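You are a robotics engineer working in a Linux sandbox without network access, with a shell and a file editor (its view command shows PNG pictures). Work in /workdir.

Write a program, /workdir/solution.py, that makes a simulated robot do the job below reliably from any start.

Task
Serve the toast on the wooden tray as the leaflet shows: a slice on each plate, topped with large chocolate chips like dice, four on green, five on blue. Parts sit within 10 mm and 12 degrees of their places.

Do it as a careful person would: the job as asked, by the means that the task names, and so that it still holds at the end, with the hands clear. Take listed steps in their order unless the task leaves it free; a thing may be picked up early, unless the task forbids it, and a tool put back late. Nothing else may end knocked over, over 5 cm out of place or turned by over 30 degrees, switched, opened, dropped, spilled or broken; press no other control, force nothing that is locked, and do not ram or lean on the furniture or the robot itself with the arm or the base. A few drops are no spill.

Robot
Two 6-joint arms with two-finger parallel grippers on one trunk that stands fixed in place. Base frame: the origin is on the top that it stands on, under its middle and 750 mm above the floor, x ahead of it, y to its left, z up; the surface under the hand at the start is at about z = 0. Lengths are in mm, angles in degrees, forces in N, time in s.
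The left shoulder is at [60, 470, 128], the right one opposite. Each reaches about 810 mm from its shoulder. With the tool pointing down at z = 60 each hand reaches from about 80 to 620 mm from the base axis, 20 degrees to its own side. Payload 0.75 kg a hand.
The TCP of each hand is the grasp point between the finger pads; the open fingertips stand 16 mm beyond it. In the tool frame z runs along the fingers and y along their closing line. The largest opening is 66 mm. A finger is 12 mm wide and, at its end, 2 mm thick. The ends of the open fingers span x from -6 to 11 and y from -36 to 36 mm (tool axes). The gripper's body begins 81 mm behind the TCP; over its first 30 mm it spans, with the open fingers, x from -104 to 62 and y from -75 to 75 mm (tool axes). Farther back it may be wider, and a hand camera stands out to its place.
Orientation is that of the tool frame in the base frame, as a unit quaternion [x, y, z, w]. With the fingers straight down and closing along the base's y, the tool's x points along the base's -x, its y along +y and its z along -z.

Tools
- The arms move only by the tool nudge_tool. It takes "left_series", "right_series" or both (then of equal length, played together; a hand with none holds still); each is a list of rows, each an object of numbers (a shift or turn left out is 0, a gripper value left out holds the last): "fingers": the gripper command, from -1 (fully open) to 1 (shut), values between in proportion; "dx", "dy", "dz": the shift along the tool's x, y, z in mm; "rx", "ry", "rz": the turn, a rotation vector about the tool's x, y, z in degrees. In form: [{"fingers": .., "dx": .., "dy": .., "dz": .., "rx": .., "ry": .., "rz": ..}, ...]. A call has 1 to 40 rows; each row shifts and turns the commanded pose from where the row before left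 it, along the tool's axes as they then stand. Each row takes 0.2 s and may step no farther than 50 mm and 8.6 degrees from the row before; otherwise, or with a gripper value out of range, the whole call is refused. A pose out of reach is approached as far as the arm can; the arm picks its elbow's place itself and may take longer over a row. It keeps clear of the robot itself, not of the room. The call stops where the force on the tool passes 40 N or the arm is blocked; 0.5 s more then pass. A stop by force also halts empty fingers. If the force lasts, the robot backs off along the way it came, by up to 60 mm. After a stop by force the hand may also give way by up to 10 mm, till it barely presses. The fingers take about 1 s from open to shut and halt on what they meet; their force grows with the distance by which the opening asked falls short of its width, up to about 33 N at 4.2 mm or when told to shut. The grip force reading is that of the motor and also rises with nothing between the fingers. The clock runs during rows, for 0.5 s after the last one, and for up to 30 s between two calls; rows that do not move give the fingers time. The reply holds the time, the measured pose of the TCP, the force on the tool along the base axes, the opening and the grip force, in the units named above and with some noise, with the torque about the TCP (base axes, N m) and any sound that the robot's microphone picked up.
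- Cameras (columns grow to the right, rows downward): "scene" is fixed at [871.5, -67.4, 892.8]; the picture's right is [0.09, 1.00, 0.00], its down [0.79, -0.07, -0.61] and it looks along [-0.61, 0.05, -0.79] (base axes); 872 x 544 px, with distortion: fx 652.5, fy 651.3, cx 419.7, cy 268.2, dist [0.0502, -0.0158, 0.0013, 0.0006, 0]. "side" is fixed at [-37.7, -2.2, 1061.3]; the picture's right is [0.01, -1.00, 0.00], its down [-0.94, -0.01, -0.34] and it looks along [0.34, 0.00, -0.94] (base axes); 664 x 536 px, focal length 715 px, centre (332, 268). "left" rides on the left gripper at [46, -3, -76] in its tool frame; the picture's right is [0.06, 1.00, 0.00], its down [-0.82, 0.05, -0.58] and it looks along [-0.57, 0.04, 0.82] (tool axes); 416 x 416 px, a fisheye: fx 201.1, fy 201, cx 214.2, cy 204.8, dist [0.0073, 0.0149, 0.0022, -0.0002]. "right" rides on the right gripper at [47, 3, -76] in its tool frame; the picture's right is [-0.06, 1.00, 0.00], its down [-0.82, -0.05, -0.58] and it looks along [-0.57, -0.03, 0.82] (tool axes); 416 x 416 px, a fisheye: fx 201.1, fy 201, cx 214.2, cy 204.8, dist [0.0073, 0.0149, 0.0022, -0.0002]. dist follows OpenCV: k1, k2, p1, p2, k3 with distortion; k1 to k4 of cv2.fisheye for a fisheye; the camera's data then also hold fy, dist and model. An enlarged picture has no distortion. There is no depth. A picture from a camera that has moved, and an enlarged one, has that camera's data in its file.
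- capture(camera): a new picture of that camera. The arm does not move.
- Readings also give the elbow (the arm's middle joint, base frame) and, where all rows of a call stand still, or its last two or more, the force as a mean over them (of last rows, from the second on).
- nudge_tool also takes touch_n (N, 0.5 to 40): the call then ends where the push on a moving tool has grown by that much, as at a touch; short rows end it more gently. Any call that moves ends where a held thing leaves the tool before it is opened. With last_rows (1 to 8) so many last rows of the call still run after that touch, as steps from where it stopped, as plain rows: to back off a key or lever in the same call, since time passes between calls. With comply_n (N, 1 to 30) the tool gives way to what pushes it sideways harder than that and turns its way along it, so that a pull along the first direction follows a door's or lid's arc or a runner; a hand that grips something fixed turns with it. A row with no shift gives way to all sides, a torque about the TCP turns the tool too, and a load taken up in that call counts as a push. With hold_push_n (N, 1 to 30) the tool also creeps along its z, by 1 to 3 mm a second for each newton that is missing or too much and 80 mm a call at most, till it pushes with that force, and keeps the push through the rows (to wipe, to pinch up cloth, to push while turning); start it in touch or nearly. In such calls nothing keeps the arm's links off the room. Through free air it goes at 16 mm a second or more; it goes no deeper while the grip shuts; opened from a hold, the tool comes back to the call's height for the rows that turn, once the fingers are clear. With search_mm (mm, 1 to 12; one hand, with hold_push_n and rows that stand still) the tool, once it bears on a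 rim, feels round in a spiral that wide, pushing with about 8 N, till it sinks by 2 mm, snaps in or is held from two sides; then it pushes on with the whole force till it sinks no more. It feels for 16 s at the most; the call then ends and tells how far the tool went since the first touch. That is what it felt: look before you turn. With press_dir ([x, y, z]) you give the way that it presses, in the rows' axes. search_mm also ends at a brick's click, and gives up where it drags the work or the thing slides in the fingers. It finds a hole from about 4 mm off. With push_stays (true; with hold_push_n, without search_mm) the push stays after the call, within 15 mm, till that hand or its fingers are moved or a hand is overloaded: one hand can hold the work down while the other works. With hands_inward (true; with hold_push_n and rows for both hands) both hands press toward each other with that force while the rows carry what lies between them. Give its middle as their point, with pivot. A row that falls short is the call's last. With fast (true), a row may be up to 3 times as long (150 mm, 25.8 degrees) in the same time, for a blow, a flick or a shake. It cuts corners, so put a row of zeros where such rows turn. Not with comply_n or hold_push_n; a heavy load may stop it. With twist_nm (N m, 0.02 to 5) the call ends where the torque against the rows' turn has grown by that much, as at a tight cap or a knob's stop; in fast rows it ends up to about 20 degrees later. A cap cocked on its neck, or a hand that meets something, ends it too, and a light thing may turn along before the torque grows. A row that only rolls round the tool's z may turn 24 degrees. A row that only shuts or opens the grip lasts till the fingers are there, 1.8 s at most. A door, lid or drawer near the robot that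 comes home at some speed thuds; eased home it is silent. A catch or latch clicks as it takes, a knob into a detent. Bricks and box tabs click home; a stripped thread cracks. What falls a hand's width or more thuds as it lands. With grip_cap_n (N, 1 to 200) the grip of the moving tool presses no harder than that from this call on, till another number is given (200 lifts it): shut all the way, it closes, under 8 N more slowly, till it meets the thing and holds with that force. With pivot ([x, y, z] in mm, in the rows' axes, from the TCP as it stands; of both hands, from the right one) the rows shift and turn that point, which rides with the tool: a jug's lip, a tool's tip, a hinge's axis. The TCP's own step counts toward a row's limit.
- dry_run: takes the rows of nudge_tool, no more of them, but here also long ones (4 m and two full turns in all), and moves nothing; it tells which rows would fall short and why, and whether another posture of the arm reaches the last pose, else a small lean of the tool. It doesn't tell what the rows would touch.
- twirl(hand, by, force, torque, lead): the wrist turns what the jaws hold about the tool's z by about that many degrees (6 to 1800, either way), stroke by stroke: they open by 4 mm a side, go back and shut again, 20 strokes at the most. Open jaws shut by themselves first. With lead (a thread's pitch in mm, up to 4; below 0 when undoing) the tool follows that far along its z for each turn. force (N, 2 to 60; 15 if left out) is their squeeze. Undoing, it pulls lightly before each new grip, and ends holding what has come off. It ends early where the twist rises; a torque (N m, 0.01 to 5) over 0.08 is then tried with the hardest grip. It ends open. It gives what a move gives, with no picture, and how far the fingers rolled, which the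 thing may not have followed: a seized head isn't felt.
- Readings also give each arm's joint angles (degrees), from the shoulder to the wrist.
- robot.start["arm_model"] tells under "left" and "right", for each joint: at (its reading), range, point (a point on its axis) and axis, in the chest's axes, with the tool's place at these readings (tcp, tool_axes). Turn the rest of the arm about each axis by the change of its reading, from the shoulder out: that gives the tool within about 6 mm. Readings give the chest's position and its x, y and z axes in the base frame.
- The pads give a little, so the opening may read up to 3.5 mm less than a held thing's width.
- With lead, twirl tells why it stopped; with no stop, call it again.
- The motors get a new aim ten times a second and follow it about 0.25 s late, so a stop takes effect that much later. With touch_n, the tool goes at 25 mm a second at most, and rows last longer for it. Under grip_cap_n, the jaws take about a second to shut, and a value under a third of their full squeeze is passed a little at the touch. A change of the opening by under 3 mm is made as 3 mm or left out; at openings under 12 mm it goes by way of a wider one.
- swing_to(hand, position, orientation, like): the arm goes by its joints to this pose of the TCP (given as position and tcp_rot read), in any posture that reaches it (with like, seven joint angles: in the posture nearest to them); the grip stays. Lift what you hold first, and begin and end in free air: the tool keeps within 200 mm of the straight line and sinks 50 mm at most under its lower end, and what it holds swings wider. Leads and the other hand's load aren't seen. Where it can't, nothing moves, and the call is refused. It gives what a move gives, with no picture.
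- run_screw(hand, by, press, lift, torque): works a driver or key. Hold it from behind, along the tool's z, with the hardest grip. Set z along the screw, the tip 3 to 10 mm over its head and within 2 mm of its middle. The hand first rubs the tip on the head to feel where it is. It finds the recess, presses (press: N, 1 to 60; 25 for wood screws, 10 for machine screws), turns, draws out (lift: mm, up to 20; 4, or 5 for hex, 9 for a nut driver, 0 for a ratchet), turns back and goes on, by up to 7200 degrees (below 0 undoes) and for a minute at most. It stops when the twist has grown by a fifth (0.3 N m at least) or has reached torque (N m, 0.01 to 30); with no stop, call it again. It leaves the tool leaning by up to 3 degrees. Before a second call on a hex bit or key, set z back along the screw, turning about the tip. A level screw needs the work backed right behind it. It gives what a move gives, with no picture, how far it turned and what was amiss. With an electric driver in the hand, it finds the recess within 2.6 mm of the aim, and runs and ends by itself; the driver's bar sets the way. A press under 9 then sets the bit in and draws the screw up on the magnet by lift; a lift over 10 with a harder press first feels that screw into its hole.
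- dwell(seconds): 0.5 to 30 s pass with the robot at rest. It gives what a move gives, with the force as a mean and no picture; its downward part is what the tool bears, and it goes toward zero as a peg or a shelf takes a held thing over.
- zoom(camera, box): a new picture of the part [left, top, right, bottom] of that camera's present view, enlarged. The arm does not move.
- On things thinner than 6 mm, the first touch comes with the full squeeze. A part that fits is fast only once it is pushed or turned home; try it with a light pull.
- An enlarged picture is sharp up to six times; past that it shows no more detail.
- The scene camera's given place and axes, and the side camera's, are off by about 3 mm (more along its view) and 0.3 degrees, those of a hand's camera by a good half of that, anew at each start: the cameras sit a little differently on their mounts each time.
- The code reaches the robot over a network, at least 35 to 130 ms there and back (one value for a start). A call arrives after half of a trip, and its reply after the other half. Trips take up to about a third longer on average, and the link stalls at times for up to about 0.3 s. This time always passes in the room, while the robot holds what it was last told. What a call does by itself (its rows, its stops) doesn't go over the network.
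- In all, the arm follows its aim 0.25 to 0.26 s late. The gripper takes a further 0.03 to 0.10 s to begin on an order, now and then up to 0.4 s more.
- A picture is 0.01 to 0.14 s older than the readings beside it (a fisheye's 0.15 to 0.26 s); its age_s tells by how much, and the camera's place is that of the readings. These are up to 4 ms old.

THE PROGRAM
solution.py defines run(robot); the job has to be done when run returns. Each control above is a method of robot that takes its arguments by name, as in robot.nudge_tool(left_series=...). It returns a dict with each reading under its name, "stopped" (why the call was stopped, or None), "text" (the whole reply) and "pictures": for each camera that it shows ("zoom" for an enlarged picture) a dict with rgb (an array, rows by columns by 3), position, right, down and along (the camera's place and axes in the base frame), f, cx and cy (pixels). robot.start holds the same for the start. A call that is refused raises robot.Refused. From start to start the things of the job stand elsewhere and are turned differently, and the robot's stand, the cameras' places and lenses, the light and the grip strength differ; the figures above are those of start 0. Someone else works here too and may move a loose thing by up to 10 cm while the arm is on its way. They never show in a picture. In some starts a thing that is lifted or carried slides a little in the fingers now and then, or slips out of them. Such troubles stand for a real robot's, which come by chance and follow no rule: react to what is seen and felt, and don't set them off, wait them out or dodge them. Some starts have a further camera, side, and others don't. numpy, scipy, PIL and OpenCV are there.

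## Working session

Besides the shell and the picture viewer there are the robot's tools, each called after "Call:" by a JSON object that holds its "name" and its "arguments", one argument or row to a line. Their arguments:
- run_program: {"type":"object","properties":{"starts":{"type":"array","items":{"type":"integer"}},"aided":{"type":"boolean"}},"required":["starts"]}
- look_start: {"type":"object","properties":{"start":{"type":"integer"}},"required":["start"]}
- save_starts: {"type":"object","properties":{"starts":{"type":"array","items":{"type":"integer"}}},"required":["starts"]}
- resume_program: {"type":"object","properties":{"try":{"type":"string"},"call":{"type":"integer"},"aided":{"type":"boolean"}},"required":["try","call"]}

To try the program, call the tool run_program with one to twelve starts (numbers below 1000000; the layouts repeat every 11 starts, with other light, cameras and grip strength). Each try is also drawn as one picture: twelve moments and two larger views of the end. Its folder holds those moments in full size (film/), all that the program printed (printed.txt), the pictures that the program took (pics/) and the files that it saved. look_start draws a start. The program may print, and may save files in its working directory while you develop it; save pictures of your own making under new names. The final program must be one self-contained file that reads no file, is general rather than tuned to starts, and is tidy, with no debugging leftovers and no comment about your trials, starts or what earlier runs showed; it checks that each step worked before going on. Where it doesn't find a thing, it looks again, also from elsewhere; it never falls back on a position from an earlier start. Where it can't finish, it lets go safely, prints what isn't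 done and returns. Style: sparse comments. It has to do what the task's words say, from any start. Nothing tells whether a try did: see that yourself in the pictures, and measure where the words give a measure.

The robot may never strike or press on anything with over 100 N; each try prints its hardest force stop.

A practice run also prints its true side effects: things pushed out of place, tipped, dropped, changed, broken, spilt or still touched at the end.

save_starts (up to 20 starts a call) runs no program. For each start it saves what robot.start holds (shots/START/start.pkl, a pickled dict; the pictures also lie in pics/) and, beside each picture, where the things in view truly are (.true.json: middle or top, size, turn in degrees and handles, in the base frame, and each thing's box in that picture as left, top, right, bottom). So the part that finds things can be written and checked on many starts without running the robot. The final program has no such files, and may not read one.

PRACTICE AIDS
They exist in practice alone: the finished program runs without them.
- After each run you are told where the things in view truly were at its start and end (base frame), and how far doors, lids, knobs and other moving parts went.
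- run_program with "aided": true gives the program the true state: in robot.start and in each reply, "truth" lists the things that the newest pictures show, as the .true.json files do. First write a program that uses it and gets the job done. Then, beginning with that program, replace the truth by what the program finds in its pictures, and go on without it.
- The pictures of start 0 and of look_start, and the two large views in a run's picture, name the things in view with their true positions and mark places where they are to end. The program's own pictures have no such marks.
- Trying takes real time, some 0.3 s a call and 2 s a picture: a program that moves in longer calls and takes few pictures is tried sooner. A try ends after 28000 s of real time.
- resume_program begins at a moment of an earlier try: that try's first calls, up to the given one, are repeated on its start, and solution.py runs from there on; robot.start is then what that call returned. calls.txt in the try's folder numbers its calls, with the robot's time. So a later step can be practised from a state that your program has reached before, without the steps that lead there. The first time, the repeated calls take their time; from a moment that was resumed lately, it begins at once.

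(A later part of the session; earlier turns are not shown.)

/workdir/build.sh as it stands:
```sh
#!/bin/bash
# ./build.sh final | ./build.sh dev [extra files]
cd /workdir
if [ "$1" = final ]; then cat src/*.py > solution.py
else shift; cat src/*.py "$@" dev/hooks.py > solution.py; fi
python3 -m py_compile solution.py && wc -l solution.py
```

```bash
cd /workdir && cat dev/hooks.py dev/talk.py dev/snap.py dev/snaps.py; ./build.sh dev dev/talk.py dev/snap.py
```

```text
# ---- development hooks
import faulthandler, pickle, traceback
np.set_printoptions(precision=1, suppress=True, linewidth=220)
_plain_run = run
class _Recorder:
    def __init__(s, robot):
        s.robot, s.start, s.Refused, s.log, s.truth, s.t, s.n = robot, robot.start, robot.Refused, [], robot.start.get('truth'), 0, 0
    def __getattr__(s, name):
        def call(**kw):
            if len(s.log) > 2500: raise RuntimeError('too many calls')
            try: r = getattr(s.robot, name)(**kw)
            except s.robot.Refused as e:
                print('REFUSED', name, e); s.log.append((name, kw, e.args)); raise
            d = {k: v for k, v in r.items() if k != 'pictures'}
            d['pictures'] = {c: {k: v for k, v in p.items() if k != 'rgb'} for c, p in (r.get('pictures') or {}).items()}
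            s.log.append((name, kw, d)); s.t = r.get('time_s', s.t)
            if d['pictures']: s.truth = r.get('truth'); s.n += 1
            else: s.last = r
            if r.get('stopped'): print('STOPPED', len(s.log), r['stopped'])
            for line in r['text'].split('\n'):
                if 'sound' in line.lower() or 'heard' in line.lower(): print('SOUND', len(s.log), line)
            return r
        return call
def true_of(robot, key, near):
    c = [t for t in (robot.truth or []) if key in t['name']]
    return min(c, key=lambda t: norm(np.array(t['centre']) - near)) if c else None
def tell(scene, thing, note=''):
    T = thing.at(); c = apply(T, (thing.hulls[0].min(0) + thing.hulls[0].max(0)) / 2); t = true_of(scene.robot, {'rack': 'stand'}.get(thing.name, thing.name), c)
    s = f'[{len(scene.robot.log)} p{scene.robot.n} {scene.robot.t:.0f}s] {note} {thing.name} {c} yaw {bearing(T[:, 0]):.0f} tilt {tilt(T):.0f}'
    if t: s += f" | true {t['centre']} yaw {t['yaw']} tilt {t['tilt']} z {t['foot_top_z']}"
    print(s)
def run(robot):
    faulthandler.dump_traceback_later(2400, exit=True)
    rec = _Recorder(robot)
    try: _plain_run(rec)
    except Exception as e: print('CRASH', repr(e), [f'{f.name}:{f.lineno}' for f in traceback.extract_tb(e.__traceback__)[-5:]])
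    finally:
        faulthandler.cancel_dump_traceback_later()
        print('calls', len(rec.log), 'pics', rec.n, 'time', rec.t)
        if 'JOB' not in globals():
            with open('log.pkl', 'wb') as f: pickle.dump(dict(start=robot.start, log=rec.log), f)


SPY = 0
_diag = open('diag.txt' if 'JOB' not in globals() else '/tmp/diag.txt', 'w')
def note(*a, **k): print(*a, **k, file=_diag, flush=True)


def _wrap(cls, name, before=None, after=None):
    f = getattr(cls, name)
    def g(s, *a, **k):
        if before: before(s, *a, **k)
        r = f(s, *a, **k)
        if after: after(s, r, *a, **k)
        return r
    setattr(cls, name, g)
def _at(s): return f'[{len(s.robot.log)} p{s.robot.n}]'
def _true(s, key, name, spot=(0, 0)):
    place = s.plate_place(name); tr = true_of(s.robot, 'tray', np.zeros(3)); t = true_of(s.robot, key, apply(place, (*spot, 15)))
    if not tr or not t: return ''
    yaw = tr['yaw'] + 180 * (abs(wrap(tr['yaw'] - bearing(place[:, 0]))) > 90)
    p = apply(inv(move(*tr['centre'][:2]) @ Rz(yaw) @ move(PLATE_PLACES[name] + spot[0], spot[1])), t['centre'])
    return f"T {p[:2]} z{t['foot_top_z'][0]:.0f}-{t['foot_top_z'][1]:.0f} y{wrap(t['yaw'] - yaw):.0f} t{t['tilt']}"
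def _looked(s, r, cam):
    bad = [t.name for t, v in r[1].items() if v is False and not t.held()]
    if bad: note(_at(s), cam.name, 'misses', bad)
_wrap(Scene, 'look', after=_looked)
_wrap(Scene, 'refit', after=lambda s, r, v, t, fit, *a: r is not fit and note(_at(s), 'refit', t.name, f'{fit.support:.2f}->{r.support:.2f}'))
_wrap(Hands, 'pinch', after=lambda s, r, arm, t, *a, **k: note(f'{arm.side[0]} op {arm.opening}/{arm.squeeze}', end=' '))
_wrap(Hands, 'carry', after=lambda s, r, arm, p: note(f'-> {arm.opening}/{arm.squeeze} h{wrap(bearing(arm.at()[:, 2]) - bearing(s.plate_place("blue")[:, 0])):.0f} l{180 - tilt(arm.at()):.0f}', end=' '))
_wrap(Job, 'set_plate', after=lambda s, r, n: note(_at(s), n, (inv(s.plate_place(n)) @ s.plates[n].at())[:3, 3], _true(s, n, n)))
def _seen(s, r, cam, *needed):
    if cam.parent and not cam.parent.load and 14 < cam.parent.opening < 17.5 and not needed:
        n = min(s.plates, key=lambda n: norm(s.plates[n].at()[:3, 3] - apply(cam.parent.at(), (0, 0, 80))))
        note('open', -s.plate_offset(n), _true(s, n, n), end=' ')
_wrap(Hands, 'see', after=_seen)
_wrap(Job, 'set_slice', after=lambda s, r, n: note(_at(s), 'slice', untwist(inv(up(s.plate_place(n), SLICE_ON_PLATE)) @ s.served[n].at()), _true(s, 'slice', n, (0, 2.7))))
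def _chip(s, r, n, spot):
    c = min(s.served[n].chips, key=lambda c: norm(c - s.chip_place(n, spot)), default=np.zeros(3))
    note(_at(s), 'chip', f'm{s.chip_miss(n, spot):.2f}', apply(inv(s.plate_place(n)) @ s.served[n].at(), c)[:2] - spot, _true(s, 'chip', n, spot))
_wrap(Job, 'set_chip', after=_chip)

import pickle
_exam = []
def _inspected(s, view, arm, surface, *a):
    if a and 'JOB' not in globals():
        t = true_of(s.robot, 'slice', surface.at()[:3, 3]); into = inv(arm.camera.at()) @ surface.at()
        off = (apply(surface.at(), (0, 2.7, 0)) - t['centre']) * [1, 1, 0] if t else 0
        _exam.append(dict(pic=view.lens, into=into, white=arm.camera.white, n=len(_exam) // 4, S=surface.at(), chips=[(c, true_of(s.robot, 'chip', apply(surface.at(), c) - off)) for c in s.chips_in(view, surface)[0]]))
        with open('exam.pkl', 'wb') as f: pickle.dump(_exam, f)
_wrap(Hands, 'inspect', after=_inspected)
_wrap(Hands, 'examine', after=lambda s, r, arm, t: note(_at(s), 'examine', [(c[:2].round(), round(h)) for c, h in t.toppled], 'true', [(c[:2].round(), u['tilt']) for c, u in _exam[-1]['chips'] if u and u['tilt'] > 10]))
_wrap(Job, 'right_chip', after=lambda s, r, t, c, h: note(_at(s), 'righted', (true_of(s.robot, 'chip', apply(t.at(), c)) or {}).get('tilt'), min(t.chips, key=lambda o: norm(o - c)) - c))

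_lay = Job.lay_slice
def _lay_slice(s, name):
    arm = s.served[name].parent; order = arm.order; out = []
    def spy(rows, **k):
        r = order(rows, **k)
        if arm.at()[2, 3] < 150 and norm((arm.at() - s.slice_place(name))[:2, 3]) < 90:
            s.robot.capture(camera='scene'); P = s.slice_place(name)[:3, 3]; H = Rz(-bearing(arm.at()[:, 2]))
            H = Rz(-bearing(s.slice_place(name)[:, 0]) - 90 * round((bearing(arm.at()[:, 2]) - bearing(s.slice_place(name)[:, 0])) / 90))
            t, p = true_of(s.robot, 'slice', P), true_of(s.robot, name, P)
            if t and p: out.append(f"   {arm.opening:.0f} tip {apply(H, apply(arm.at(), TIP) - P).round()} c {apply(H, t['centre'] - P).round()} t{min(t['tilt'], 180 - t['tilt'])} foot {t['foot_top_z'][0]} pl {apply(H, p['centre'] - P)[:2].round()}")
        return r
    arm.order = spy
    try: _lay(s, name)
    finally: del arm.order; note('\n' + '\n'.join(out))
if SPY: Job.lay_slice = _lay_slice

_wrap(Job, 'attempt', after=lambda s, r, text, step: r or note(_at(s), 'TROUBLE', text))
_jobs = []
_wrap(Job, 'prepare', before=lambda s: _jobs.append(s))
_run0 = run
def run(robot):
    _run0(robot)
    s = _jobs[0]; th = {}
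    for c in s.fixed + [a.camera for a in s.arms]:
        robot.capture(camera=c.name)
        for t in robot.truth or []: th[t['name'], tuple(t['centre'])] = t
    th = list(th.values()); get = lambda k, p: min((t for t in th if k in t['name']), key=lambda t: norm(np.subtract(t['centre'], p)))
    if not th: return
    tr = get('tray', 0); yaw = tr['yaw'] + 180 * (abs(wrap(tr['yaw'] - bearing(s.plate_place('blue')[:, 0]))) > 90); out = []
    for n, u in PLATE_PLACES.items():
        P = move(*tr['centre'][:2]) @ Rz(yaw) @ move(u); p = get(n, 0); t = get('slice', apply(P, (0, 0, 23)))
        ty = t['yaw'] + 180 * (t['tilt'] > 90); S = move(*t['centre'][:2]) @ Rz(ty) @ move(y=-2.7)
        cs = [(get('chip', apply(S, (*q, 35))), q) for q in CHIP_PLACES[n]]
        d = lambda t, T, q=(0, 0): norm(apply(inv(T), t['centre'])[:2] - q)
        out.append(f"plate {d(p, P):.1f} slice {d(t, P, (0, 2.7)):.1f}/{d(p, S):.1f} y{wrap(ty - yaw):.0f} z{t['centre'][2]:.0f} chips {max(d(c, P, q) for c, q in cs):.1f}/{max(d(c, S, q) for c, q in cs):.1f} t{max(c['tilt'] for c, q in cs)}")
    print('END', ' | '.join(out))

import pickle
_snaps = []; _view0 = Scene.view
def _frames(s): return s.things + [s.chip, s.table]
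def _snap_view(s, camera):
    v = _view0(s, camera); F = _frames(s) + s.arms + [None]
    _snaps.append(dict(n=s.robot.n, call=len(s.robot.log), cam=camera.name, white=camera.white, x=s.belief.x.copy(), P=np.float32(s.belief.P), end=s.end,
        lens={k: u for k, u in v.lens.items() if k != 'rgb'}, truth=s.robot.truth, stack=[f.name for f in traceback.extract_stack() if f.name[0] != '_' and len(f.name) > 1][-9:],
        things=[(t.name, t.rest, F.index(t.parent), t.known, t.handled, list(t.chips)) for t in _frames(s)], served={n: F.index(t) for n, t in s.served.items()},
        arms=[(a.q, a.opening, F.index(a.load)) for a in s.arms]))
    return v
Scene.view = _snap_view
_run_snap = run
def run(robot):
    try: _run_snap(robot)
    finally:
        with open(globals().get('SNAP', 'snap.pkl'), 'wb') as f: pickle.dump(_snaps, f)
"""for job, view, d in snaps('048', want): every picture with the belief as it stood before it was used"""
exec(open('/workdir/dev/load.py').read())
class _R:
    Refused=Exception
    def capture(s,camera): return dict(pictures={camera:s.pic})
def snaps(pats,want=lambda d:True):
    for f in sorted(sum((glob.glob(f'/workdir/runs/{p}*/snap.pkl') for p in pats.split(',')),[])):
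        D=f[:-9]; r=_R(); r.start=pickle.load(open(D+'/log.pkl','rb'))['start']; j=Job(r)
        files=sorted((f for f in glob.glob(f'{D}/pics/*.png') if '/000_' not in f),key=lambda f:int(f.split('/')[-1].split('_')[0]))
        F=j.things+[j.chip,j.table]+j.arms+[None]
        for d in pickle.load(open(f,'rb')):
            d['run']=D.split('/')[-1]
            if not want(d): continue
            j.belief.x,j.belief.P,j.end=d['x'].copy(),np.float64(d['P']),d['end']
            for t,(name,rest,p,known,handled,chips) in zip(F,d['things']): t.name,t.rest,t.parent,t.known,t.handled,t.chips=name,rest,F[p],known,handled,list(chips)
            j.plates={n:[t for t in j.things if t.name==n+' plate'][0] for n in PLATE_PLACES}; j.served={n:F[i] for n,i in d['served'].items()}
            for a,(q,o,l) in zip(j.arms,d['arms']): a.q,a.weight,a.opening,a.load=q,torques(q),o,F[l]
            cam=[c for c in j.fixed+[a.camera for a in j.arms] if c.name==d['cam']][0]; cam.white=d['white']
            r.pic=dict(d['lens'],rgb=cv2.imread(files[d['n']-1])[...,::-1])
            yield j,j.view(cam),d
def true_near(d,key,p):
    return min((t for t in d['truth'] or [] if key in t['name']),key=lambda t:norm(np.subtract(t['centre'],p)),default=None)
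2147 solution.py
```

```bash
cd /workdir && cp -r src src_050; df -h /workdir | tail -1
```

```text
/dev/vda        252G  4.4G   77G   6% /
```

Call:
{"name": "run_program", "arguments": {
  "starts": [54,55,56,57,58,59,60,61,62,63,64],
  "aided": true
}}

```text
start 54: the program ran to its end; ended at 718 s after 389 calls; force stops 0; side effects: none; picture: runs/050_start54/film.png
truly, at the start (base frame, mm): wooden tray middle [266.0, -14.0, 9.0], turned 21.0 degrees; green plate middle [173.0, 266.0, 10.0], turned -68.0 degrees; toast slice middle [408.0, 273.0, 67.0], turned -107.0 degrees; large chocolate chip middle [487.0, -388.0, 10.0], turned -119.0 degrees; large chocolate chip middle [527.0, -382.0, 10.0], turned -72.0 degrees; large chocolate chip middle [548.0, -347.0, 10.0], turned -25.0 degrees; large chocolate chip middle [534.0, -309.0, 10.0], turned 22.0 degrees; blue plate middle [243.0, -429.0, 10.0], turned -146.0 degrees; toast slice middle [458.0, 258.0, 67.0], turned -107.0 degrees; large chocolate chip middle [495.0, -296.0, 10.0], turned 69.0 degrees; large chocolate chip middle [461.0, -319.0, 10.0], turned 116.0 degrees; large chocolate chip middle [457.0, -360.0, 10.0], turned 163.0 degrees; large chocolate chip middle [507.0, -359.0, 10.0], turned -150.0 degrees; large chocolate chip middle [494.0, -328.0, 10.0], turned -103.0 degrees; wide yellow dish middle [501.0, -343.0, 16.0], turned -119.0 degrees; wooden toast stand middle [433.0, 266.0, 28.0], turned -107.0 degrees
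truly, at the end (base frame, mm): wooden tray middle [266.0, -14.0, 9.0], turned 21.0 degrees; green plate middle [342.0, 15.0, 15.0], turned -77.0 degrees; toast slice middle [342.0, 9.0, 23.0], turned 21.0 degrees; large chocolate chip middle [199.0, -11.0, 35.0], turned -57.0 degrees; large chocolate chip middle [218.0, -61.0, 34.0], turned -10.0 degrees; large chocolate chip middle [187.0, -44.0, 35.0], turned 35.0 degrees; large chocolate chip middle [309.0, 28.0, 35.0], turned 82.0 degrees; blue plate middle [190.0, -43.0, 15.0], turned -156.0 degrees; toast slice middle [187.0, -45.0, 23.0], turned -161.0 degrees; large chocolate chip middle [355.0, 46.0, 35.0], turned 114.0 degrees; large chocolate chip middle [372.0, -4.0, 35.0], turned 176.0 degrees; large chocolate chip middle [158.0, -27.0, 36.0], turned -137.0 degrees; large chocolate chip middle [173.0, -78.0, 35.0], turned -92.0 degrees; large chocolate chip middle [328.0, -22.0, 35.0], turned -57.0 degrees; wooden toast stand middle [432.0, 266.0, 28.0], turned -107.0 degrees; wide yellow dish middle [501.0, -343.0, 16.0], turned -119.0 degrees
The toast is served.
END plate 0.4 slice 3.6/3.6 y0 z23 chips 3.7/1.6 t0 | plate 0.4 slice 4.4/3.9 y-2 z23 chips 4.8/4.1 t1
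calls 389 pics 78 time 717.4

start 55: the program ran to its end; ended at 70 s after 46 calls; force stops 0; side effects: none; picture: runs/050_start55/film.png
truly, at the start (base frame, mm): wooden tray middle [255.0, 17.0, 9.0], turned 22.0 degrees; green plate middle [122.0, 290.0, 10.0], turned 72.0 degrees; toast slice middle [349.0, 329.0, 67.0], turned -109.0 degrees; large chocolate chip middle [478.0, -306.0, 10.0], turned -107.0 degrees; large chocolate chip middle [516.0, -292.0, 10.0], turned -60.0 degrees; large chocolate chip middle [529.0, -254.0, 10.0], turned -13.0 degrees; large chocolate chip middle [507.0, -219.0, 10.0], turned 34.0 degrees; blue plate middle [201.0, -276.0, 10.0], turned 52.0 degrees; toast slice middle [398.0, 312.0, 67.0], turned -109.0 degrees; large chocolate chip middle [466.0, -215.0, 10.0], turned 81.0 degrees; large chocolate chip middle [438.0, -244.0, 10.0], turned 128.0 degrees; large chocolate chip middle [443.0, -285.0, 10.0], turned 175.0 degrees; large chocolate chip middle [492.0, -273.0, 10.0], turned -138.0 degrees; large chocolate chip middle [472.0, -246.0, 10.0], turned -91.0 degrees; leaflet middle [569.0, 83.0, 133.0], turned -91.0 degrees; wide yellow dish middle [482.0, -259.0, 16.0], turned -107.0 degrees
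truly, at the end (base frame, mm): wooden tray middle [255.0, 17.0, 9.0], turned 22.0 degrees; green plate middle [122.0, 290.0, 10.0], turned 72.0 degrees; toast slice middle [349.0, 329.0, 67.0], turned -109.0 degrees; large chocolate chip middle [478.0, -306.0, 10.0], turned -107.0 degrees; large chocolate chip middle [516.0, -292.0, 10.0], turned -60.0 degrees; large chocolate chip middle [529.0, -254.0, 10.0], turned -13.0 degrees; large chocolate chip middle [507.0, -219.0, 10.0], turned 34.0 degrees; blue plate middle [201.0, -276.0, 10.0], turned 52.0 degrees; toast slice middle [398.0, 312.0, 67.0], turned -109.0 degrees; large chocolate chip middle [466.0, -215.0, 10.0], turned 81.0 degrees; large chocolate chip middle [438.0, -244.0, 10.0], turned 128.0 degrees; large chocolate chip middle [443.0, -285.0, 10.0], turned 175.0 degrees; large chocolate chip middle [492.0, -273.0, 10.0], turned -138.0 degrees; large chocolate chip middle [472.0, -246.0, 10.0], turned -91.0 degrees; wooden toast stand middle [373.0, 320.0, 28.0], turned -109.0 degrees; wide yellow dish middle [482.0, -259.0, 16.0], turned -107.0 degrees
Stopped: not found: blue plate
Not done: green plate on the tray, blue plate on the tray, slice on the green plate, slice on the blue plate, chip 1 on green, chip 2 on green, chip 3 on green, chip 4 on green, chip 1 on blue, chip 2 on blue, chip 3 on blue, chip 4 on blue, chip 5 on blue
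END plate 308.8 slice 380.0/228.0 y-131 z67 chips 385.8/592.5 t0 | plate 348.2 slice 271.1/620.2 y-131 z67 chips 325.3/566.3 t0
calls 46 pics 26 time 69.7

start 56: the program ran to its end; ended at 692 s after 396 calls; force stops 0; side effects: none; picture: runs/050_start56/film.png
truly, at the start (base frame, mm): wooden tray middle [281.0, 12.0, 9.0], turned 83.0 degrees; green plate middle [158.0, 305.0, 10.0], turned 86.0 degrees; toast slice middle [351.0, 328.0, 67.0], turned -94.0 degrees; large chocolate chip middle [567.0, -281.0, 10.0], turned -52.0 degrees; large chocolate chip middle [578.0, -242.0, 10.0], turned -5.0 degrees; large chocolate chip middle [553.0, -209.0, 10.0], turned 42.0 degrees; large chocolate chip middle [512.0, -208.0, 10.0], turned 89.0 degrees; blue plate middle [148.0, -307.0, 10.0], turned -19.0 degrees; toast slice middle [403.0, 325.0, 67.0], turned -94.0 degrees; large chocolate chip middle [486.0, -239.0, 10.0], turned 136.0 degrees; large chocolate chip middle [494.0, -279.0, 10.0], turned -177.0 degrees; large chocolate chip middle [530.0, -298.0, 10.0], turned -130.0 degrees; large chocolate chip middle [548.0, -251.0, 10.0], turned -83.0 degrees; large chocolate chip middle [514.0, -251.0, 10.0], turned -36.0 degrees; leaflet middle [569.0, 142.0, 133.0], turned -92.0 degrees; wooden toast stand middle [377.0, 327.0, 28.0], turned -94.0 degrees
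truly, at the end (base frame, mm): wooden tray middle [281.0, 12.0, 9.0], turned 83.0 degrees; green plate middle [289.0, 91.0, 15.0], turned 89.0 degrees; toast slice middle [274.0, -68.0, 23.0], turned -97.0 degrees; large chocolate chip middle [268.0, -70.0, 35.0], turned -4.0 degrees; large chocolate chip middle [302.0, -49.0, 35.0], turned 27.0 degrees; large chocolate chip middle [296.0, -96.0, 35.0], turned 58.0 degrees; large chocolate chip middle [248.0, -42.0, 35.0], turned 134.0 degrees; blue plate middle [270.0, -68.0, 15.0], turned -37.0 degrees; toast slice middle [294.0, 90.0, 23.0], turned -99.0 degrees; large chocolate chip middle [322.0, 111.0, 35.0], turned -149.0 degrees; large chocolate chip middle [267.0, 120.0, 35.0], turned -88.0 degrees; large chocolate chip middle [262.0, 73.0, 35.0], turned -86.0 degrees; large chocolate chip middle [240.0, -90.0, 35.0], turned -51.0 degrees; large chocolate chip middle [314.0, 64.0, 35.0], turned 9.0 degrees; wooden toast stand middle [377.0, 327.0, 28.0], turned -94.0 degrees; wide yellow dish middle [532.0, -248.0, 16.0], turned -51.0 degrees
The toast is served.
END plate 2.3 slice 2.1/2.4 y-2 z23 chips 2.4/2.3 t0 | plate 1.2 slice 0.8/1.4 y0 z23 chips 3.5/4.1 t0
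calls 396 pics 78 time 691.3

start 57: the program ran to its end; ended at 809 s after 459 calls; force stops 0; side effects: none; picture: runs/050_start57/film.png
truly, at the start (base frame, mm): wooden tray middle [287.0, 28.0, 9.0], turned 177.0 degrees; green plate middle [172.0, 271.0, 10.0], turned -28.0 degrees; toast slice middle [374.0, 240.0, 67.0], turned -90.0 degrees; large chocolate chip middle [486.0, -421.0, 10.0], turned -115.0 degrees; large chocolate chip middle [526.0, -413.0, 10.0], turned -68.0 degrees; large chocolate chip middle [544.0, -376.0, 10.0], turned -21.0 degrees; large chocolate chip middle [527.0, -339.0, 10.0], turned 26.0 degrees; blue plate middle [150.0, -197.0, 10.0], turned 11.0 degrees; toast slice middle [426.0, 239.0, 67.0], turned -90.0 degrees; large chocolate chip middle [487.0, -329.0, 10.0], turned 73.0 degrees; large chocolate chip middle [455.0, -354.0, 10.0], turned 120.0 degrees; large chocolate chip middle [454.0, -395.0, 10.0], turned 167.0 degrees; large chocolate chip middle [504.0, -390.0, 10.0], turned -146.0 degrees; large chocolate chip middle [489.0, -360.0, 10.0], turned -99.0 degrees; wooden toast stand middle [400.0, 239.0, 28.0], turned -90.0 degrees; wide yellow dish middle [497.0, -375.0, 16.0], turned -115.0 degrees
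truly, at the end (base frame, mm): wooden tray middle [287.0, 28.0, 9.0], turned 177.0 degrees; green plate middle [205.0, 30.0, 15.0], turned -52.0 degrees; toast slice middle [205.0, 34.0, 23.0], turned 178.0 degrees; large chocolate chip middle [347.0, 52.0, 34.0], turned -27.0 degrees; large chocolate chip middle [228.0, 5.0, 35.0], turned -12.0 degrees; large chocolate chip middle [395.0, -3.0, 35.0], turned 27.0 degrees; large chocolate chip middle [344.0, -1.0, 35.0], turned 71.0 degrees; blue plate middle [369.0, 22.0, 15.0], turned -10.0 degrees; toast slice middle [372.0, 26.0, 23.0], turned -3.0 degrees; large chocolate chip middle [183.0, 61.0, 35.0], turned 119.0 degrees; large chocolate chip middle [395.0, 50.0, 35.0], turned -149.0 degrees; large chocolate chip middle [369.0, 23.0, 35.0], turned -105.0 degrees; large chocolate chip middle [178.0, 6.0, 35.0], turned -72.0 degrees; large chocolate chip middle [230.0, 58.0, 35.0], turned -60.0 degrees; wide yellow dish middle [499.0, -373.0, 16.0], turned -115.0 degrees; wooden toast stand middle [400.0, 239.0, 28.0], turned -90.0 degrees
STOPPED 277 stopped in row 4 (right hand): the held thing left the tool; the commanded pose is now the measured one
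chip 1 on blue: stopped in row 4 (right hand): the held thing left the tool; the commanded pose is now the measured one; looking again
The toast is served.
END plate 2.5 slice 1.6/1.3 y1 z23 chips 2.8/2.2 t0 | plate 2.1 slice 4.0/3.1 y0 z23 chips 4.8/2.9 t1
calls 459 pics 94 time 808.0

start 58: the program ran to its end; ended at 687 s after 377 calls; force stops 0; side effects: none; picture: runs/050_start58/film.png
truly, at the start (base frame, mm): wooden tray middle [260.0, -45.0, 9.0], turned 4.0 degrees; green plate middle [208.0, 301.0, 10.0], turned -27.0 degrees; toast slice middle [404.0, 253.0, 67.0], turned -122.0 degrees; large chocolate chip middle [477.0, -318.0, 10.0], turned -102.0 degrees; large chocolate chip middle [514.0, -301.0, 10.0], turned -55.0 degrees; large chocolate chip middle [524.0, -262.0, 10.0], turned -8.0 degrees; large chocolate chip middle [499.0, -229.0, 10.0], turned 39.0 degrees; blue plate middle [278.0, -294.0, 10.0], turned -94.0 degrees; toast slice middle [448.0, 225.0, 67.0], turned -122.0 degrees; large chocolate chip middle [459.0, -228.0, 10.0], turned 86.0 degrees; large chocolate chip middle [433.0, -260.0, 10.0], turned 133.0 degrees; large chocolate chip middle [441.0, -300.0, 10.0], turned 180.0 degrees; large chocolate chip middle [489.0, -284.0, 10.0], turned -133.0 degrees; large chocolate chip middle [467.0, -258.0, 10.0], turned -86.0 degrees; wooden toast stand middle [426.0, 239.0, 28.0], turned -122.0 degrees; leaflet middle [631.0, 56.0, 133.0], turned -89.0 degrees
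truly, at the end (base frame, mm): wooden tray middle [260.0, -45.0, 9.0], turned 4.0 degrees; green plate middle [179.0, -55.0, 15.0], turned -25.0 degrees; toast slice middle [179.0, -53.0, 23.0], turned -177.0 degrees; large chocolate chip middle [314.0, -71.0, 35.0], turned -58.0 degrees; large chocolate chip middle [313.0, -17.0, 34.0], turned -13.0 degrees; large chocolate chip middle [337.0, -41.0, 35.0], turned 20.0 degrees; large chocolate chip middle [204.0, -79.0, 35.0], turned 82.0 degrees; blue plate middle [338.0, -42.0, 15.0], turned -72.0 degrees; toast slice middle [338.0, -43.0, 23.0], turned -177.0 degrees; large chocolate chip middle [157.0, -80.0, 35.0], turned 128.0 degrees; large chocolate chip middle [154.0, -28.0, 35.0], turned -180.0 degrees; large chocolate chip middle [363.0, -69.0, 35.0], turned -153.0 degrees; large chocolate chip middle [362.0, -16.0, 34.0], turned -90.0 degrees; large chocolate chip middle [201.0, -25.0, 35.0], turned -40.0 degrees; wooden toast stand middle [426.0, 239.0, 28.0], turned -122.0 degrees; wide yellow dish middle [482.0, -268.0, 16.0], turned -102.0 degrees
The toast is served.
END plate 4.4 slice 5.0/0.7 y-1 z23 chips 3.3/3.9 t1 | plate 3.9 slice 6.9/3.7 y-1 z23 chips 5.7/4.8 t1
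calls 377 pics 78 time 686.7

start 59: the program ran to its end; ended at 836 s after 466 calls; force stops 0; side effects: none; picture: runs/050_start59/film.png
truly, at the start (base frame, mm): wooden tray middle [273.0, -42.0, 9.0], turned -170.0 degrees; green plate middle [206.0, 325.0, 10.0], turned -108.0 degrees; toast slice middle [399.0, 173.0, 67.0], turned -104.0 degrees; large chocolate chip middle [471.0, -365.0, 10.0], turned -84.0 degrees; large chocolate chip middle [501.0, -337.0, 10.0], turned -37.0 degrees; large chocolate chip middle [498.0, -297.0, 10.0], turned 10.0 degrees; large chocolate chip middle [464.0, -274.0, 10.0], turned 57.0 degrees; blue plate middle [242.0, -360.0, 10.0], turned -67.0 degrees; toast slice middle [450.0, 161.0, 67.0], turned -104.0 degrees; large chocolate chip middle [425.0, -286.0, 10.0], turned 104.0 degrees; large chocolate chip middle [410.0, -324.0, 10.0], turned 151.0 degrees; large chocolate chip middle [431.0, -359.0, 10.0], turned -162.0 degrees; large chocolate chip middle [471.0, -330.0, 10.0], turned -115.0 degrees; large chocolate chip middle [442.0, -312.0, 10.0], turned -68.0 degrees; wooden toast stand middle [424.0, 167.0, 28.0], turned -104.0 degrees; wide yellow dish middle [457.0, -320.0, 16.0], turned -84.0 degrees
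truly, at the end (base frame, mm): wooden tray middle [268.0, -42.0, 9.0], turned -170.0 degrees; green plate middle [194.0, -59.0, 15.0], turned -82.0 degrees; toast slice middle [194.0, -56.0, 23.0], turned -170.0 degrees; large chocolate chip middle [352.0, -29.0, 35.0], turned -38.0 degrees; large chocolate chip middle [221.0, -77.0, 35.0], turned 27.0 degrees; large chocolate chip middle [379.0, -51.0, 35.0], turned 41.0 degrees; large chocolate chip middle [334.0, -60.0, 35.0], turned 86.0 degrees; blue plate middle [354.0, -29.0, 15.0], turned -69.0 degrees; toast slice middle [354.0, -26.0, 23.0], turned -170.0 degrees; large chocolate chip middle [163.0, -33.0, 35.0], turned 164.0 degrees; large chocolate chip middle [369.0, 1.0, 35.0], turned -148.0 degrees; large chocolate chip middle [321.0, -6.0, 35.0], turned -117.0 degrees; large chocolate chip middle [173.0, -90.0, 35.0], turned -55.0 degrees; large chocolate chip middle [209.0, -28.0, 35.0], turned -8.0 degrees; wide yellow dish middle [459.0, -317.0, 16.0], turned -83.0 degrees; wooden toast stand middle [424.0, 167.0, 28.0], turned -103.0 degrees
The toast is served.
END plate 6.5 slice 6.8/0.6 y0 z23 chips 4.9/4.5 t1 | plate 6.3 slice 6.7/0.6 y0 z23 chips 5.3/5.2 t0
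calls 466 pics 88 time 835.8

start 60: the program ran to its end; ended at 752 s after 404 calls; force stops 0; side effects: none; picture: runs/050_start60/film.png
truly, at the start (base frame, mm): wooden tray middle [269.0, 9.0, 9.0], turned -15.0 degrees; green plate middle [179.0, 287.0, 10.0], turned -48.0 degrees; toast slice middle [413.0, 270.0, 67.0], turned -106.0 degrees; large chocolate chip middle [448.0, -435.0, 10.0], turned -90.0 degrees; large chocolate chip middle [481.0, -411.0, 10.0], turned -43.0 degrees; blue plate middle [166.0, -261.0, 10.0], turned 12.0 degrees; toast slice middle [463.0, 256.0, 67.0], turned -106.0 degrees; large chocolate chip middle [411.0, -351.0, 10.0], turned 98.0 degrees; large chocolate chip middle [392.0, -387.0, 10.0], turned 145.0 degrees; large chocolate chip middle [408.0, -424.0, 10.0], turned -168.0 degrees; large chocolate chip middle [452.0, -400.0, 10.0], turned -121.0 degrees; large chocolate chip middle [425.0, -379.0, 10.0], turned -74.0 degrees; wooden toast stand middle [438.0, 263.0, 28.0], turned -106.0 degrees; wide yellow dish middle [439.0, -389.0, 16.0], turned -90.0 degrees
truly, at the end (base frame, mm): wooden tray middle [269.0, 7.0, 9.0], turned -15.0 degrees; green plate middle [193.0, 26.0, 15.0], turned -51.0 degrees; toast slice middle [194.0, 33.0, 23.0], turned 166.0 degrees; large chocolate chip middle [376.0, 7.0, 34.0], turned 1.0 degrees; large chocolate chip middle [345.0, -14.0, 35.0], turned 19.0 degrees; large chocolate chip middle [209.0, -3.0, 35.0], turned 49.0 degrees; large chocolate chip middle [162.0, 11.0, 35.0], turned 124.0 degrees; blue plate middle [346.0, -16.0, 15.0], turned -16.0 degrees; toast slice middle [343.0, -11.0, 23.0], turned -11.0 degrees; large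 chocolate chip middle [221.0, 50.0, 35.0], turned 173.0 degrees; large chocolate chip middle [364.0, -45.0, 35.0], turned -173.0 degrees; large chocolate chip middle [316.0, -34.0, 35.0], turned -111.0 degrees; large chocolate chip middle [326.0, 16.0, 35.0], turned -44.0 degrees; large chocolate chip middle [176.0, 62.0, 35.0], turned 1.0 degrees; wide yellow dish middle [431.0, -390.0, 16.0], turned -92.0 degrees; wooden toast stand middle [438.0, 263.0, 28.0], turned -106.0 degrees
The toast is served.
END plate 3.0 slice 3.5/4.4 y1 z23 chips 3.2/2.3 t1 | plate 2.4 slice 5.0/4.2 y4 z23 chips 5.6/5.0 t1
calls 404 pics 79 time 751.6

start 61: the program ran to its end; ended at 690 s after 393 calls; force stops 0; side effects: none; picture: runs/050_start61/film.png
truly, at the start (base frame, mm): wooden tray middle [274.0, -12.0, 9.0], turned 1.0 degrees; green plate middle [163.0, 277.0, 10.0], turned 115.0 degrees; toast slice middle [431.0, 204.0, 67.0], turned -94.0 degrees; large chocolate chip middle [498.0, -424.0, 10.0], turned -79.0 degrees; large chocolate chip middle [526.0, -394.0, 10.0], turned -32.0 degrees; large chocolate chip middle [519.0, -353.0, 10.0], turned 15.0 degrees; large chocolate chip middle [484.0, -333.0, 10.0], turned 62.0 degrees; blue plate middle [263.0, -298.0, 10.0], turned -131.0 degrees; toast slice middle [483.0, 200.0, 67.0], turned -94.0 degrees; large chocolate chip middle [446.0, -348.0, 10.0], turned 109.0 degrees; large chocolate chip middle [434.0, -387.0, 10.0], turned 156.0 degrees; large chocolate chip middle [457.0, -421.0, 10.0], turned -157.0 degrees; large chocolate chip middle [495.0, -388.0, 10.0], turned -110.0 degrees; large chocolate chip middle [465.0, -372.0, 10.0], turned -63.0 degrees; wide yellow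 dish middle [481.0, -380.0, 16.0], turned -79.0 degrees; wooden toast stand middle [457.0, 202.0, 28.0], turned -94.0 degrees
truly, at the end (base frame, mm): wooden tray middle [274.0, -12.0, 9.0], turned 1.0 degrees; green plate middle [194.0, -19.0, 15.0], turned 129.0 degrees; toast slice middle [193.0, -13.0, 23.0], turned -177.0 degrees; large chocolate chip middle [380.0, -36.0, 35.0], turned -50.0 degrees; large chocolate chip middle [219.0, -41.0, 35.0], turned 29.0 degrees; large chocolate chip middle [355.0, -10.0, 35.0], turned 73.0 degrees; large chocolate chip middle [330.0, 17.0, 35.0], turned 76.0 degrees; blue plate middle [354.0, -11.0, 15.0], turned -118.0 degrees; toast slice middle [355.0, -5.0, 23.0], turned 180.0 degrees; large chocolate chip middle [167.0, 11.0, 35.0], turned 147.0 degrees; large chocolate chip middle [380.0, 21.0, 35.0], turned -116.0 degrees; large chocolate chip middle [332.0, -34.0, 35.0], turned -110.0 degrees; large chocolate chip middle [170.0, -42.0, 35.0], turned -48.0 degrees; large chocolate chip middle [217.0, 14.0, 35.0], turned -5.0 degrees; wide yellow dish middle [476.0, -372.0, 16.0], turned -80.0 degrees; wooden toast stand middle [457.0, 202.0, 28.0], turned -94.0 degrees
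The toast is served.
END plate 5.7 slice 2.3/3.4 y2 z23 chips 2.7/2.0 t0 | plate 1.1 slice 2.9/3.4 y-1 z23 chips 4.4/2.5 t1
calls 393 pics 79 time 690.0

start 62: the program ran to its end; ended at 715 s after 404 calls; force stops 0; side effects: none; picture: runs/050_start62/film.png
truly, at the start (base frame, mm): wooden tray middle [286.0, 20.0, 9.0], turned 174.0 degrees; green plate middle [214.0, 306.0, 10.0], turned 174.0 degrees; toast slice middle [377.0, 262.0, 67.0], turned -84.0 degrees; large chocolate chip middle [458.0, -332.0, 10.0], turned -89.0 degrees; large chocolate chip middle [490.0, -307.0, 10.0], turned -42.0 degrees; large chocolate chip middle [491.0, -266.0, 10.0], turned 5.0 degrees; large chocolate chip middle [459.0, -240.0, 10.0], turned 52.0 degrees; blue plate middle [147.0, -254.0, 10.0], turned 90.0 degrees; toast slice middle [428.0, 268.0, 67.0], turned -84.0 degrees; large chocolate chip middle [419.0, -249.0, 10.0], turned 99.0 degrees; large chocolate chip middle [401.0, -286.0, 10.0], turned 146.0 degrees; large chocolate chip middle [418.0, -323.0, 10.0], turned -167.0 degrees; large chocolate chip middle [461.0, -296.0, 10.0], turned -120.0 degrees; large chocolate chip middle [434.0, -276.0, 10.0], turned -73.0 degrees; wide yellow dish middle [448.0, -286.0, 16.0], turned -89.0 degrees; wooden toast stand middle [403.0, 265.0, 28.0], turned -84.0 degrees
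truly, at the end (base frame, mm): wooden tray middle [286.0, 20.0, 9.0], turned 174.0 degrees; green plate middle [208.0, 30.0, 15.0], turned 168.0 degrees; toast slice middle [371.0, 16.0, 23.0], turned -9.0 degrees; large chocolate chip middle [340.0, -11.0, 35.0], turned -60.0 degrees; large chocolate chip middle [349.0, 43.0, 35.0], turned 5.0 degrees; large chocolate chip middle [368.0, 13.0, 35.0], turned 35.0 degrees; large chocolate chip middle [229.0, 1.0, 35.0], turned 96.0 degrees; blue plate middle [368.0, 12.0, 15.0], turned 82.0 degrees; toast slice middle [208.0, 31.0, 23.0], turned 175.0 degrees; large chocolate chip middle [179.0, 4.0, 35.0], turned 160.0 degrees; large chocolate chip middle [185.0, 58.0, 34.0], turned -151.0 degrees; large chocolate chip middle [390.0, -16.0, 35.0], turned -106.0 degrees; large chocolate chip middle [396.0, 38.0, 35.0], turned -112.0 degrees; large chocolate chip middle [233.0, 54.0, 35.0], turned -12.0 degrees; wooden toast stand middle [402.0, 265.0, 28.0], turned -84.0 degrees; wide yellow dish middle [447.0, -286.0, 16.0], turned -88.0 degrees
blue plate on the tray: the blue plate has moved; looking again
The toast is served.
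END plate 3.0 slice 2.3/1.7 y1 z23 chips 3.1/2.6 t1 | plate 1.5 slice 4.5/2.9 y-3 z23 chips 4.1/3.1 t1
calls 404 pics 84 time 714.4

start 63: the program ran to its end; ended at 735 s after 407 calls; force stops 0; side effects: none; picture: runs/050_start63/film.png
truly, at the start (base frame, mm): wooden tray middle [245.0, 0.0, 9.0], turned -90.0 degrees; green plate middle [18.0, 178.0, 10.0], turned -17.0 degrees; toast slice middle [334.0, 283.0, 67.0], turned -94.0 degrees; large chocolate chip middle [378.0, -335.0, 10.0], turned -81.0 degrees; large chocolate chip middle [407.0, -305.0, 10.0], turned -34.0 degrees; large chocolate chip middle [402.0, -265.0, 10.0], turned 13.0 degrees; large chocolate chip middle [367.0, -244.0, 10.0], turned 60.0 degrees; blue plate middle [123.0, -274.0, 10.0], turned 179.0 degrees; toast slice middle [386.0, 280.0, 67.0], turned -94.0 degrees; large chocolate chip middle [329.0, -257.0, 10.0], turned 107.0 degrees; large chocolate chip middle [316.0, -296.0, 10.0], turned 154.0 degrees; large chocolate chip middle [338.0, -330.0, 10.0], turned -159.0 degrees; large chocolate chip middle [377.0, -299.0, 10.0], turned -112.0 degrees; large chocolate chip middle [347.0, -282.0, 10.0], turned -65.0 degrees; wide yellow dish middle [362.0, -290.0, 16.0], turned -81.0 degrees; wooden toast stand middle [360.0, 281.0, 28.0], turned -94.0 degrees
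truly, at the end (base frame, mm): wooden tray middle [245.0, 0.0, 9.0], turned -90.0 degrees; green plate middle [244.0, 78.0, 15.0], turned -47.0 degrees; toast slice middle [250.0, 79.0, 23.0], turned -93.0 degrees; large chocolate chip middle [274.0, 105.0, 35.0], turned -84.0 degrees; large chocolate chip middle [221.0, 107.0, 35.0], turned 87.0 degrees; large chocolate chip middle [219.0, 57.0, 35.0], turned 53.0 degrees; large chocolate chip middle [246.0, -83.0, 35.0], turned 85.0 degrees; blue plate middle [244.0, -82.0, 15.0], turned -120.0 degrees; toast slice middle [247.0, -81.0, 23.0], turned -88.0 degrees; large chocolate chip middle [273.0, -58.0, 35.0], turned 136.0 degrees; large chocolate chip middle [217.0, -56.0, 35.0], turned -179.0 degrees; large chocolate chip middle [218.0, -105.0, 35.0], turned -109.0 degrees; large chocolate chip middle [275.0, 55.0, 35.0], turned -37.0 degrees; large chocolate chip middle [274.0, -105.0, 35.0], turned -36.0 degrees; wide yellow dish middle [347.0, -296.0, 16.0], turned -83.0 degrees; wooden toast stand middle [358.0, 282.0, 28.0], turned -95.0 degrees
The toast is served.
END plate 3.2 slice 3.0/3.5 y-3 z23 chips 3.6/3.6 t1 | plate 1.4 slice 0.7/1.0 y2 z23 chips 2.2/3.1 t0
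calls 407 pics 79 time 734.0

start 64: the program ran to its end; ended at 905 s after 513 calls; force stops 0; side effects: none; picture: runs/050_start64/film.png
truly, at the start (base frame, mm): wooden tray middle [242.0, 9.0, 9.0], turned 90.0 degrees; green plate middle [222.0, 350.0, 10.0], turned -117.0 degrees; toast slice middle [372.0, 300.0, 67.0], turned -85.0 degrees; large chocolate chip middle [403.0, -388.0, 10.0], turned -70.0 degrees; large chocolate chip middle [426.0, -354.0, 10.0], turned -23.0 degrees; large chocolate chip middle [413.0, -315.0, 10.0], turned 24.0 degrees; large chocolate chip middle [375.0, -301.0, 10.0], turned 71.0 degrees; blue plate middle [62.0, -269.0, 10.0], turned 97.0 degrees; toast slice middle [424.0, 304.0, 67.0], turned -85.0 degrees; large chocolate chip middle [340.0, -322.0, 10.0], turned 118.0 degrees; large chocolate chip middle [334.0, -362.0, 10.0], turned 165.0 degrees; large chocolate chip middle [362.0, -392.0, 10.0], turned -148.0 degrees; large chocolate chip middle [395.0, -353.0, 10.0], turned -101.0 degrees; large chocolate chip middle [363.0, -343.0, 10.0], turned -54.0 degrees; wooden toast stand middle [398.0, 302.0, 28.0], turned -85.0 degrees; wide yellow dish middle [379.0, -348.0, 16.0], turned -70.0 degrees
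truly, at the end (base frame, mm): wooden tray middle [236.0, 11.0, 9.0], turned 89.0 degrees; green plate middle [239.0, 93.0, 15.0], turned 160.0 degrees; toast slice middle [239.0, -72.0, 23.0], turned -96.0 degrees; large chocolate chip middle [269.0, 115.0, 34.0], turned -82.0 degrees; large chocolate chip middle [215.0, 116.0, 34.0], turned 79.0 degrees; large chocolate chip middle [212.0, 70.0, 35.0], turned 83.0 degrees; large chocolate chip middle [236.0, -70.0, 35.0], turned 115.0 degrees; blue plate middle [231.0, -71.0, 15.0], turned 57.0 degrees; toast slice middle [243.0, 87.0, 23.0], turned -98.0 degrees; large chocolate chip middle [264.0, -48.0, 35.0], turned 147.0 degrees; large chocolate chip middle [212.0, -45.0, 34.0], turned -149.0 degrees; large chocolate chip middle [209.0, -92.0, 35.0], turned -88.0 degrees; large chocolate chip middle [266.0, 64.0, 36.0], turned -8.0 degrees; large chocolate chip middle [261.0, -98.0, 35.0], turned -8.0 degrees; wide yellow dish middle [382.0, -345.0, 16.0], turned -70.0 degrees; wooden toast stand middle [398.0, 302.0, 28.0], turned -85.0 degrees
slice on the blue plate: the slice is not where it should be; looking again
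blue plate on the tray: the slice has moved; looking again
The toast is served.
END plate 1.9 slice 5.7/5.8 y-7 z23 chips 4.2/7.7 t1 | plate 3.7 slice 2.6/5.4 y-5 z23 chips 4.0/3.2 t1
calls 513 pics 100 time 904.5
```

```bash
cd /workdir; cat dev/pics.py dev/load.py; python3 dev/pics.py 050_start55 3,4,5,6,7,8
```

```text
"""python3 dev/pics.py RUN n,n,n [cols] : pictures by their p-number"""
import sys,glob; sys.path.insert(0,'/workdir'); from mont import mont
F=sorted((f for f in glob.glob(f'/workdir/runs/{sys.argv[1]}/pics/*.png') if '/000_' not in f),key=lambda f:int(f.split('/')[-1].split('_')[0]))
mont([F[int(n)-1] for n in sys.argv[2].split(',')],'/workdir/pics/m.png',int((sys.argv[3:] or [3])[0]),float((sys.argv[4:] or [1])[0]))
import glob,pickle,json,sys,time
for _f in sorted(glob.glob('/workdir/'+__import__('os').environ.get('SRC','src')+'/*.py')): exec(compile(open(_f).read(),_f,'exec'))
np.set_printoptions(precision=1, suppress=True, linewidth=220)
time.sleep=lambda s:None
def truth(s):
    th={}
    for f in glob.glob(f'/workdir/shots/{s}/pics/*.true.json'):
        for t in json.load(open(f))['things']: th[(t['name'],tuple(t['centre']))]=t
    return list(th.values())
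class Shot:
    Refused=Exception
    def __init__(s,n): s.start=pickle.load(open(f'/workdir/shots/{n}/start.pkl','rb'))
    def capture(s,camera): return s.start
def overlay(scene,view,k=1,mask=True):
    im=np.ascontiguousarray(view.lens['rgb']).copy()
    im=cv2.resize(im,None,fx=k,fy=k,interpolation=cv2.INTER_CUBIC)
    into=inv(view.camera.at())
    for t in scene.things:
        if t.known:
            for h in t.shapes():
                b=apply(into@t.at(),h)
                if unit(b)[:,2].max()>.1:
                    for u in view.pixels(silhouette(b,4)[0]):
                        u=np.int32(np.round((u+.5)*k-.5))
                        if 0<=u[0]<im.shape[1] and 0<=u[1]<im.shape[0]: cv2.circle(im,tuple(map(int,u)),1 if k>1 else 0,(255,0,255),-1)
    if mask:
        m=cv2.resize(scene.robot_mask(view,0),None,fx=k,fy=k,interpolation=cv2.INTER_NEAREST)
        im[(m>0)&(cv2.erode(m,np.ones((3,3)))==0)]=(0,255,0)
    return im
def sheet(ims,cols,name='/workdir/pics/m.png',scale=1):
    h=max(i.shape[0] for i in ims); w=max(i.shape[1] for i in ims)
    S=np.zeros((h*((len(ims)+cols-1)//cols),w*cols,3),np.uint8)
    for n,i in enumerate(ims): S[n//cols*h:n//cols*h+i.shape[0],n%cols*w:n%cols*w+i.shape[1]]=i
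    if scale!=1: S=cv2.resize(S,None,fx=scale,fy=scale,interpolation=cv2.INTER_AREA)
    cv2.imwrite(name,S[...,::-1])
```

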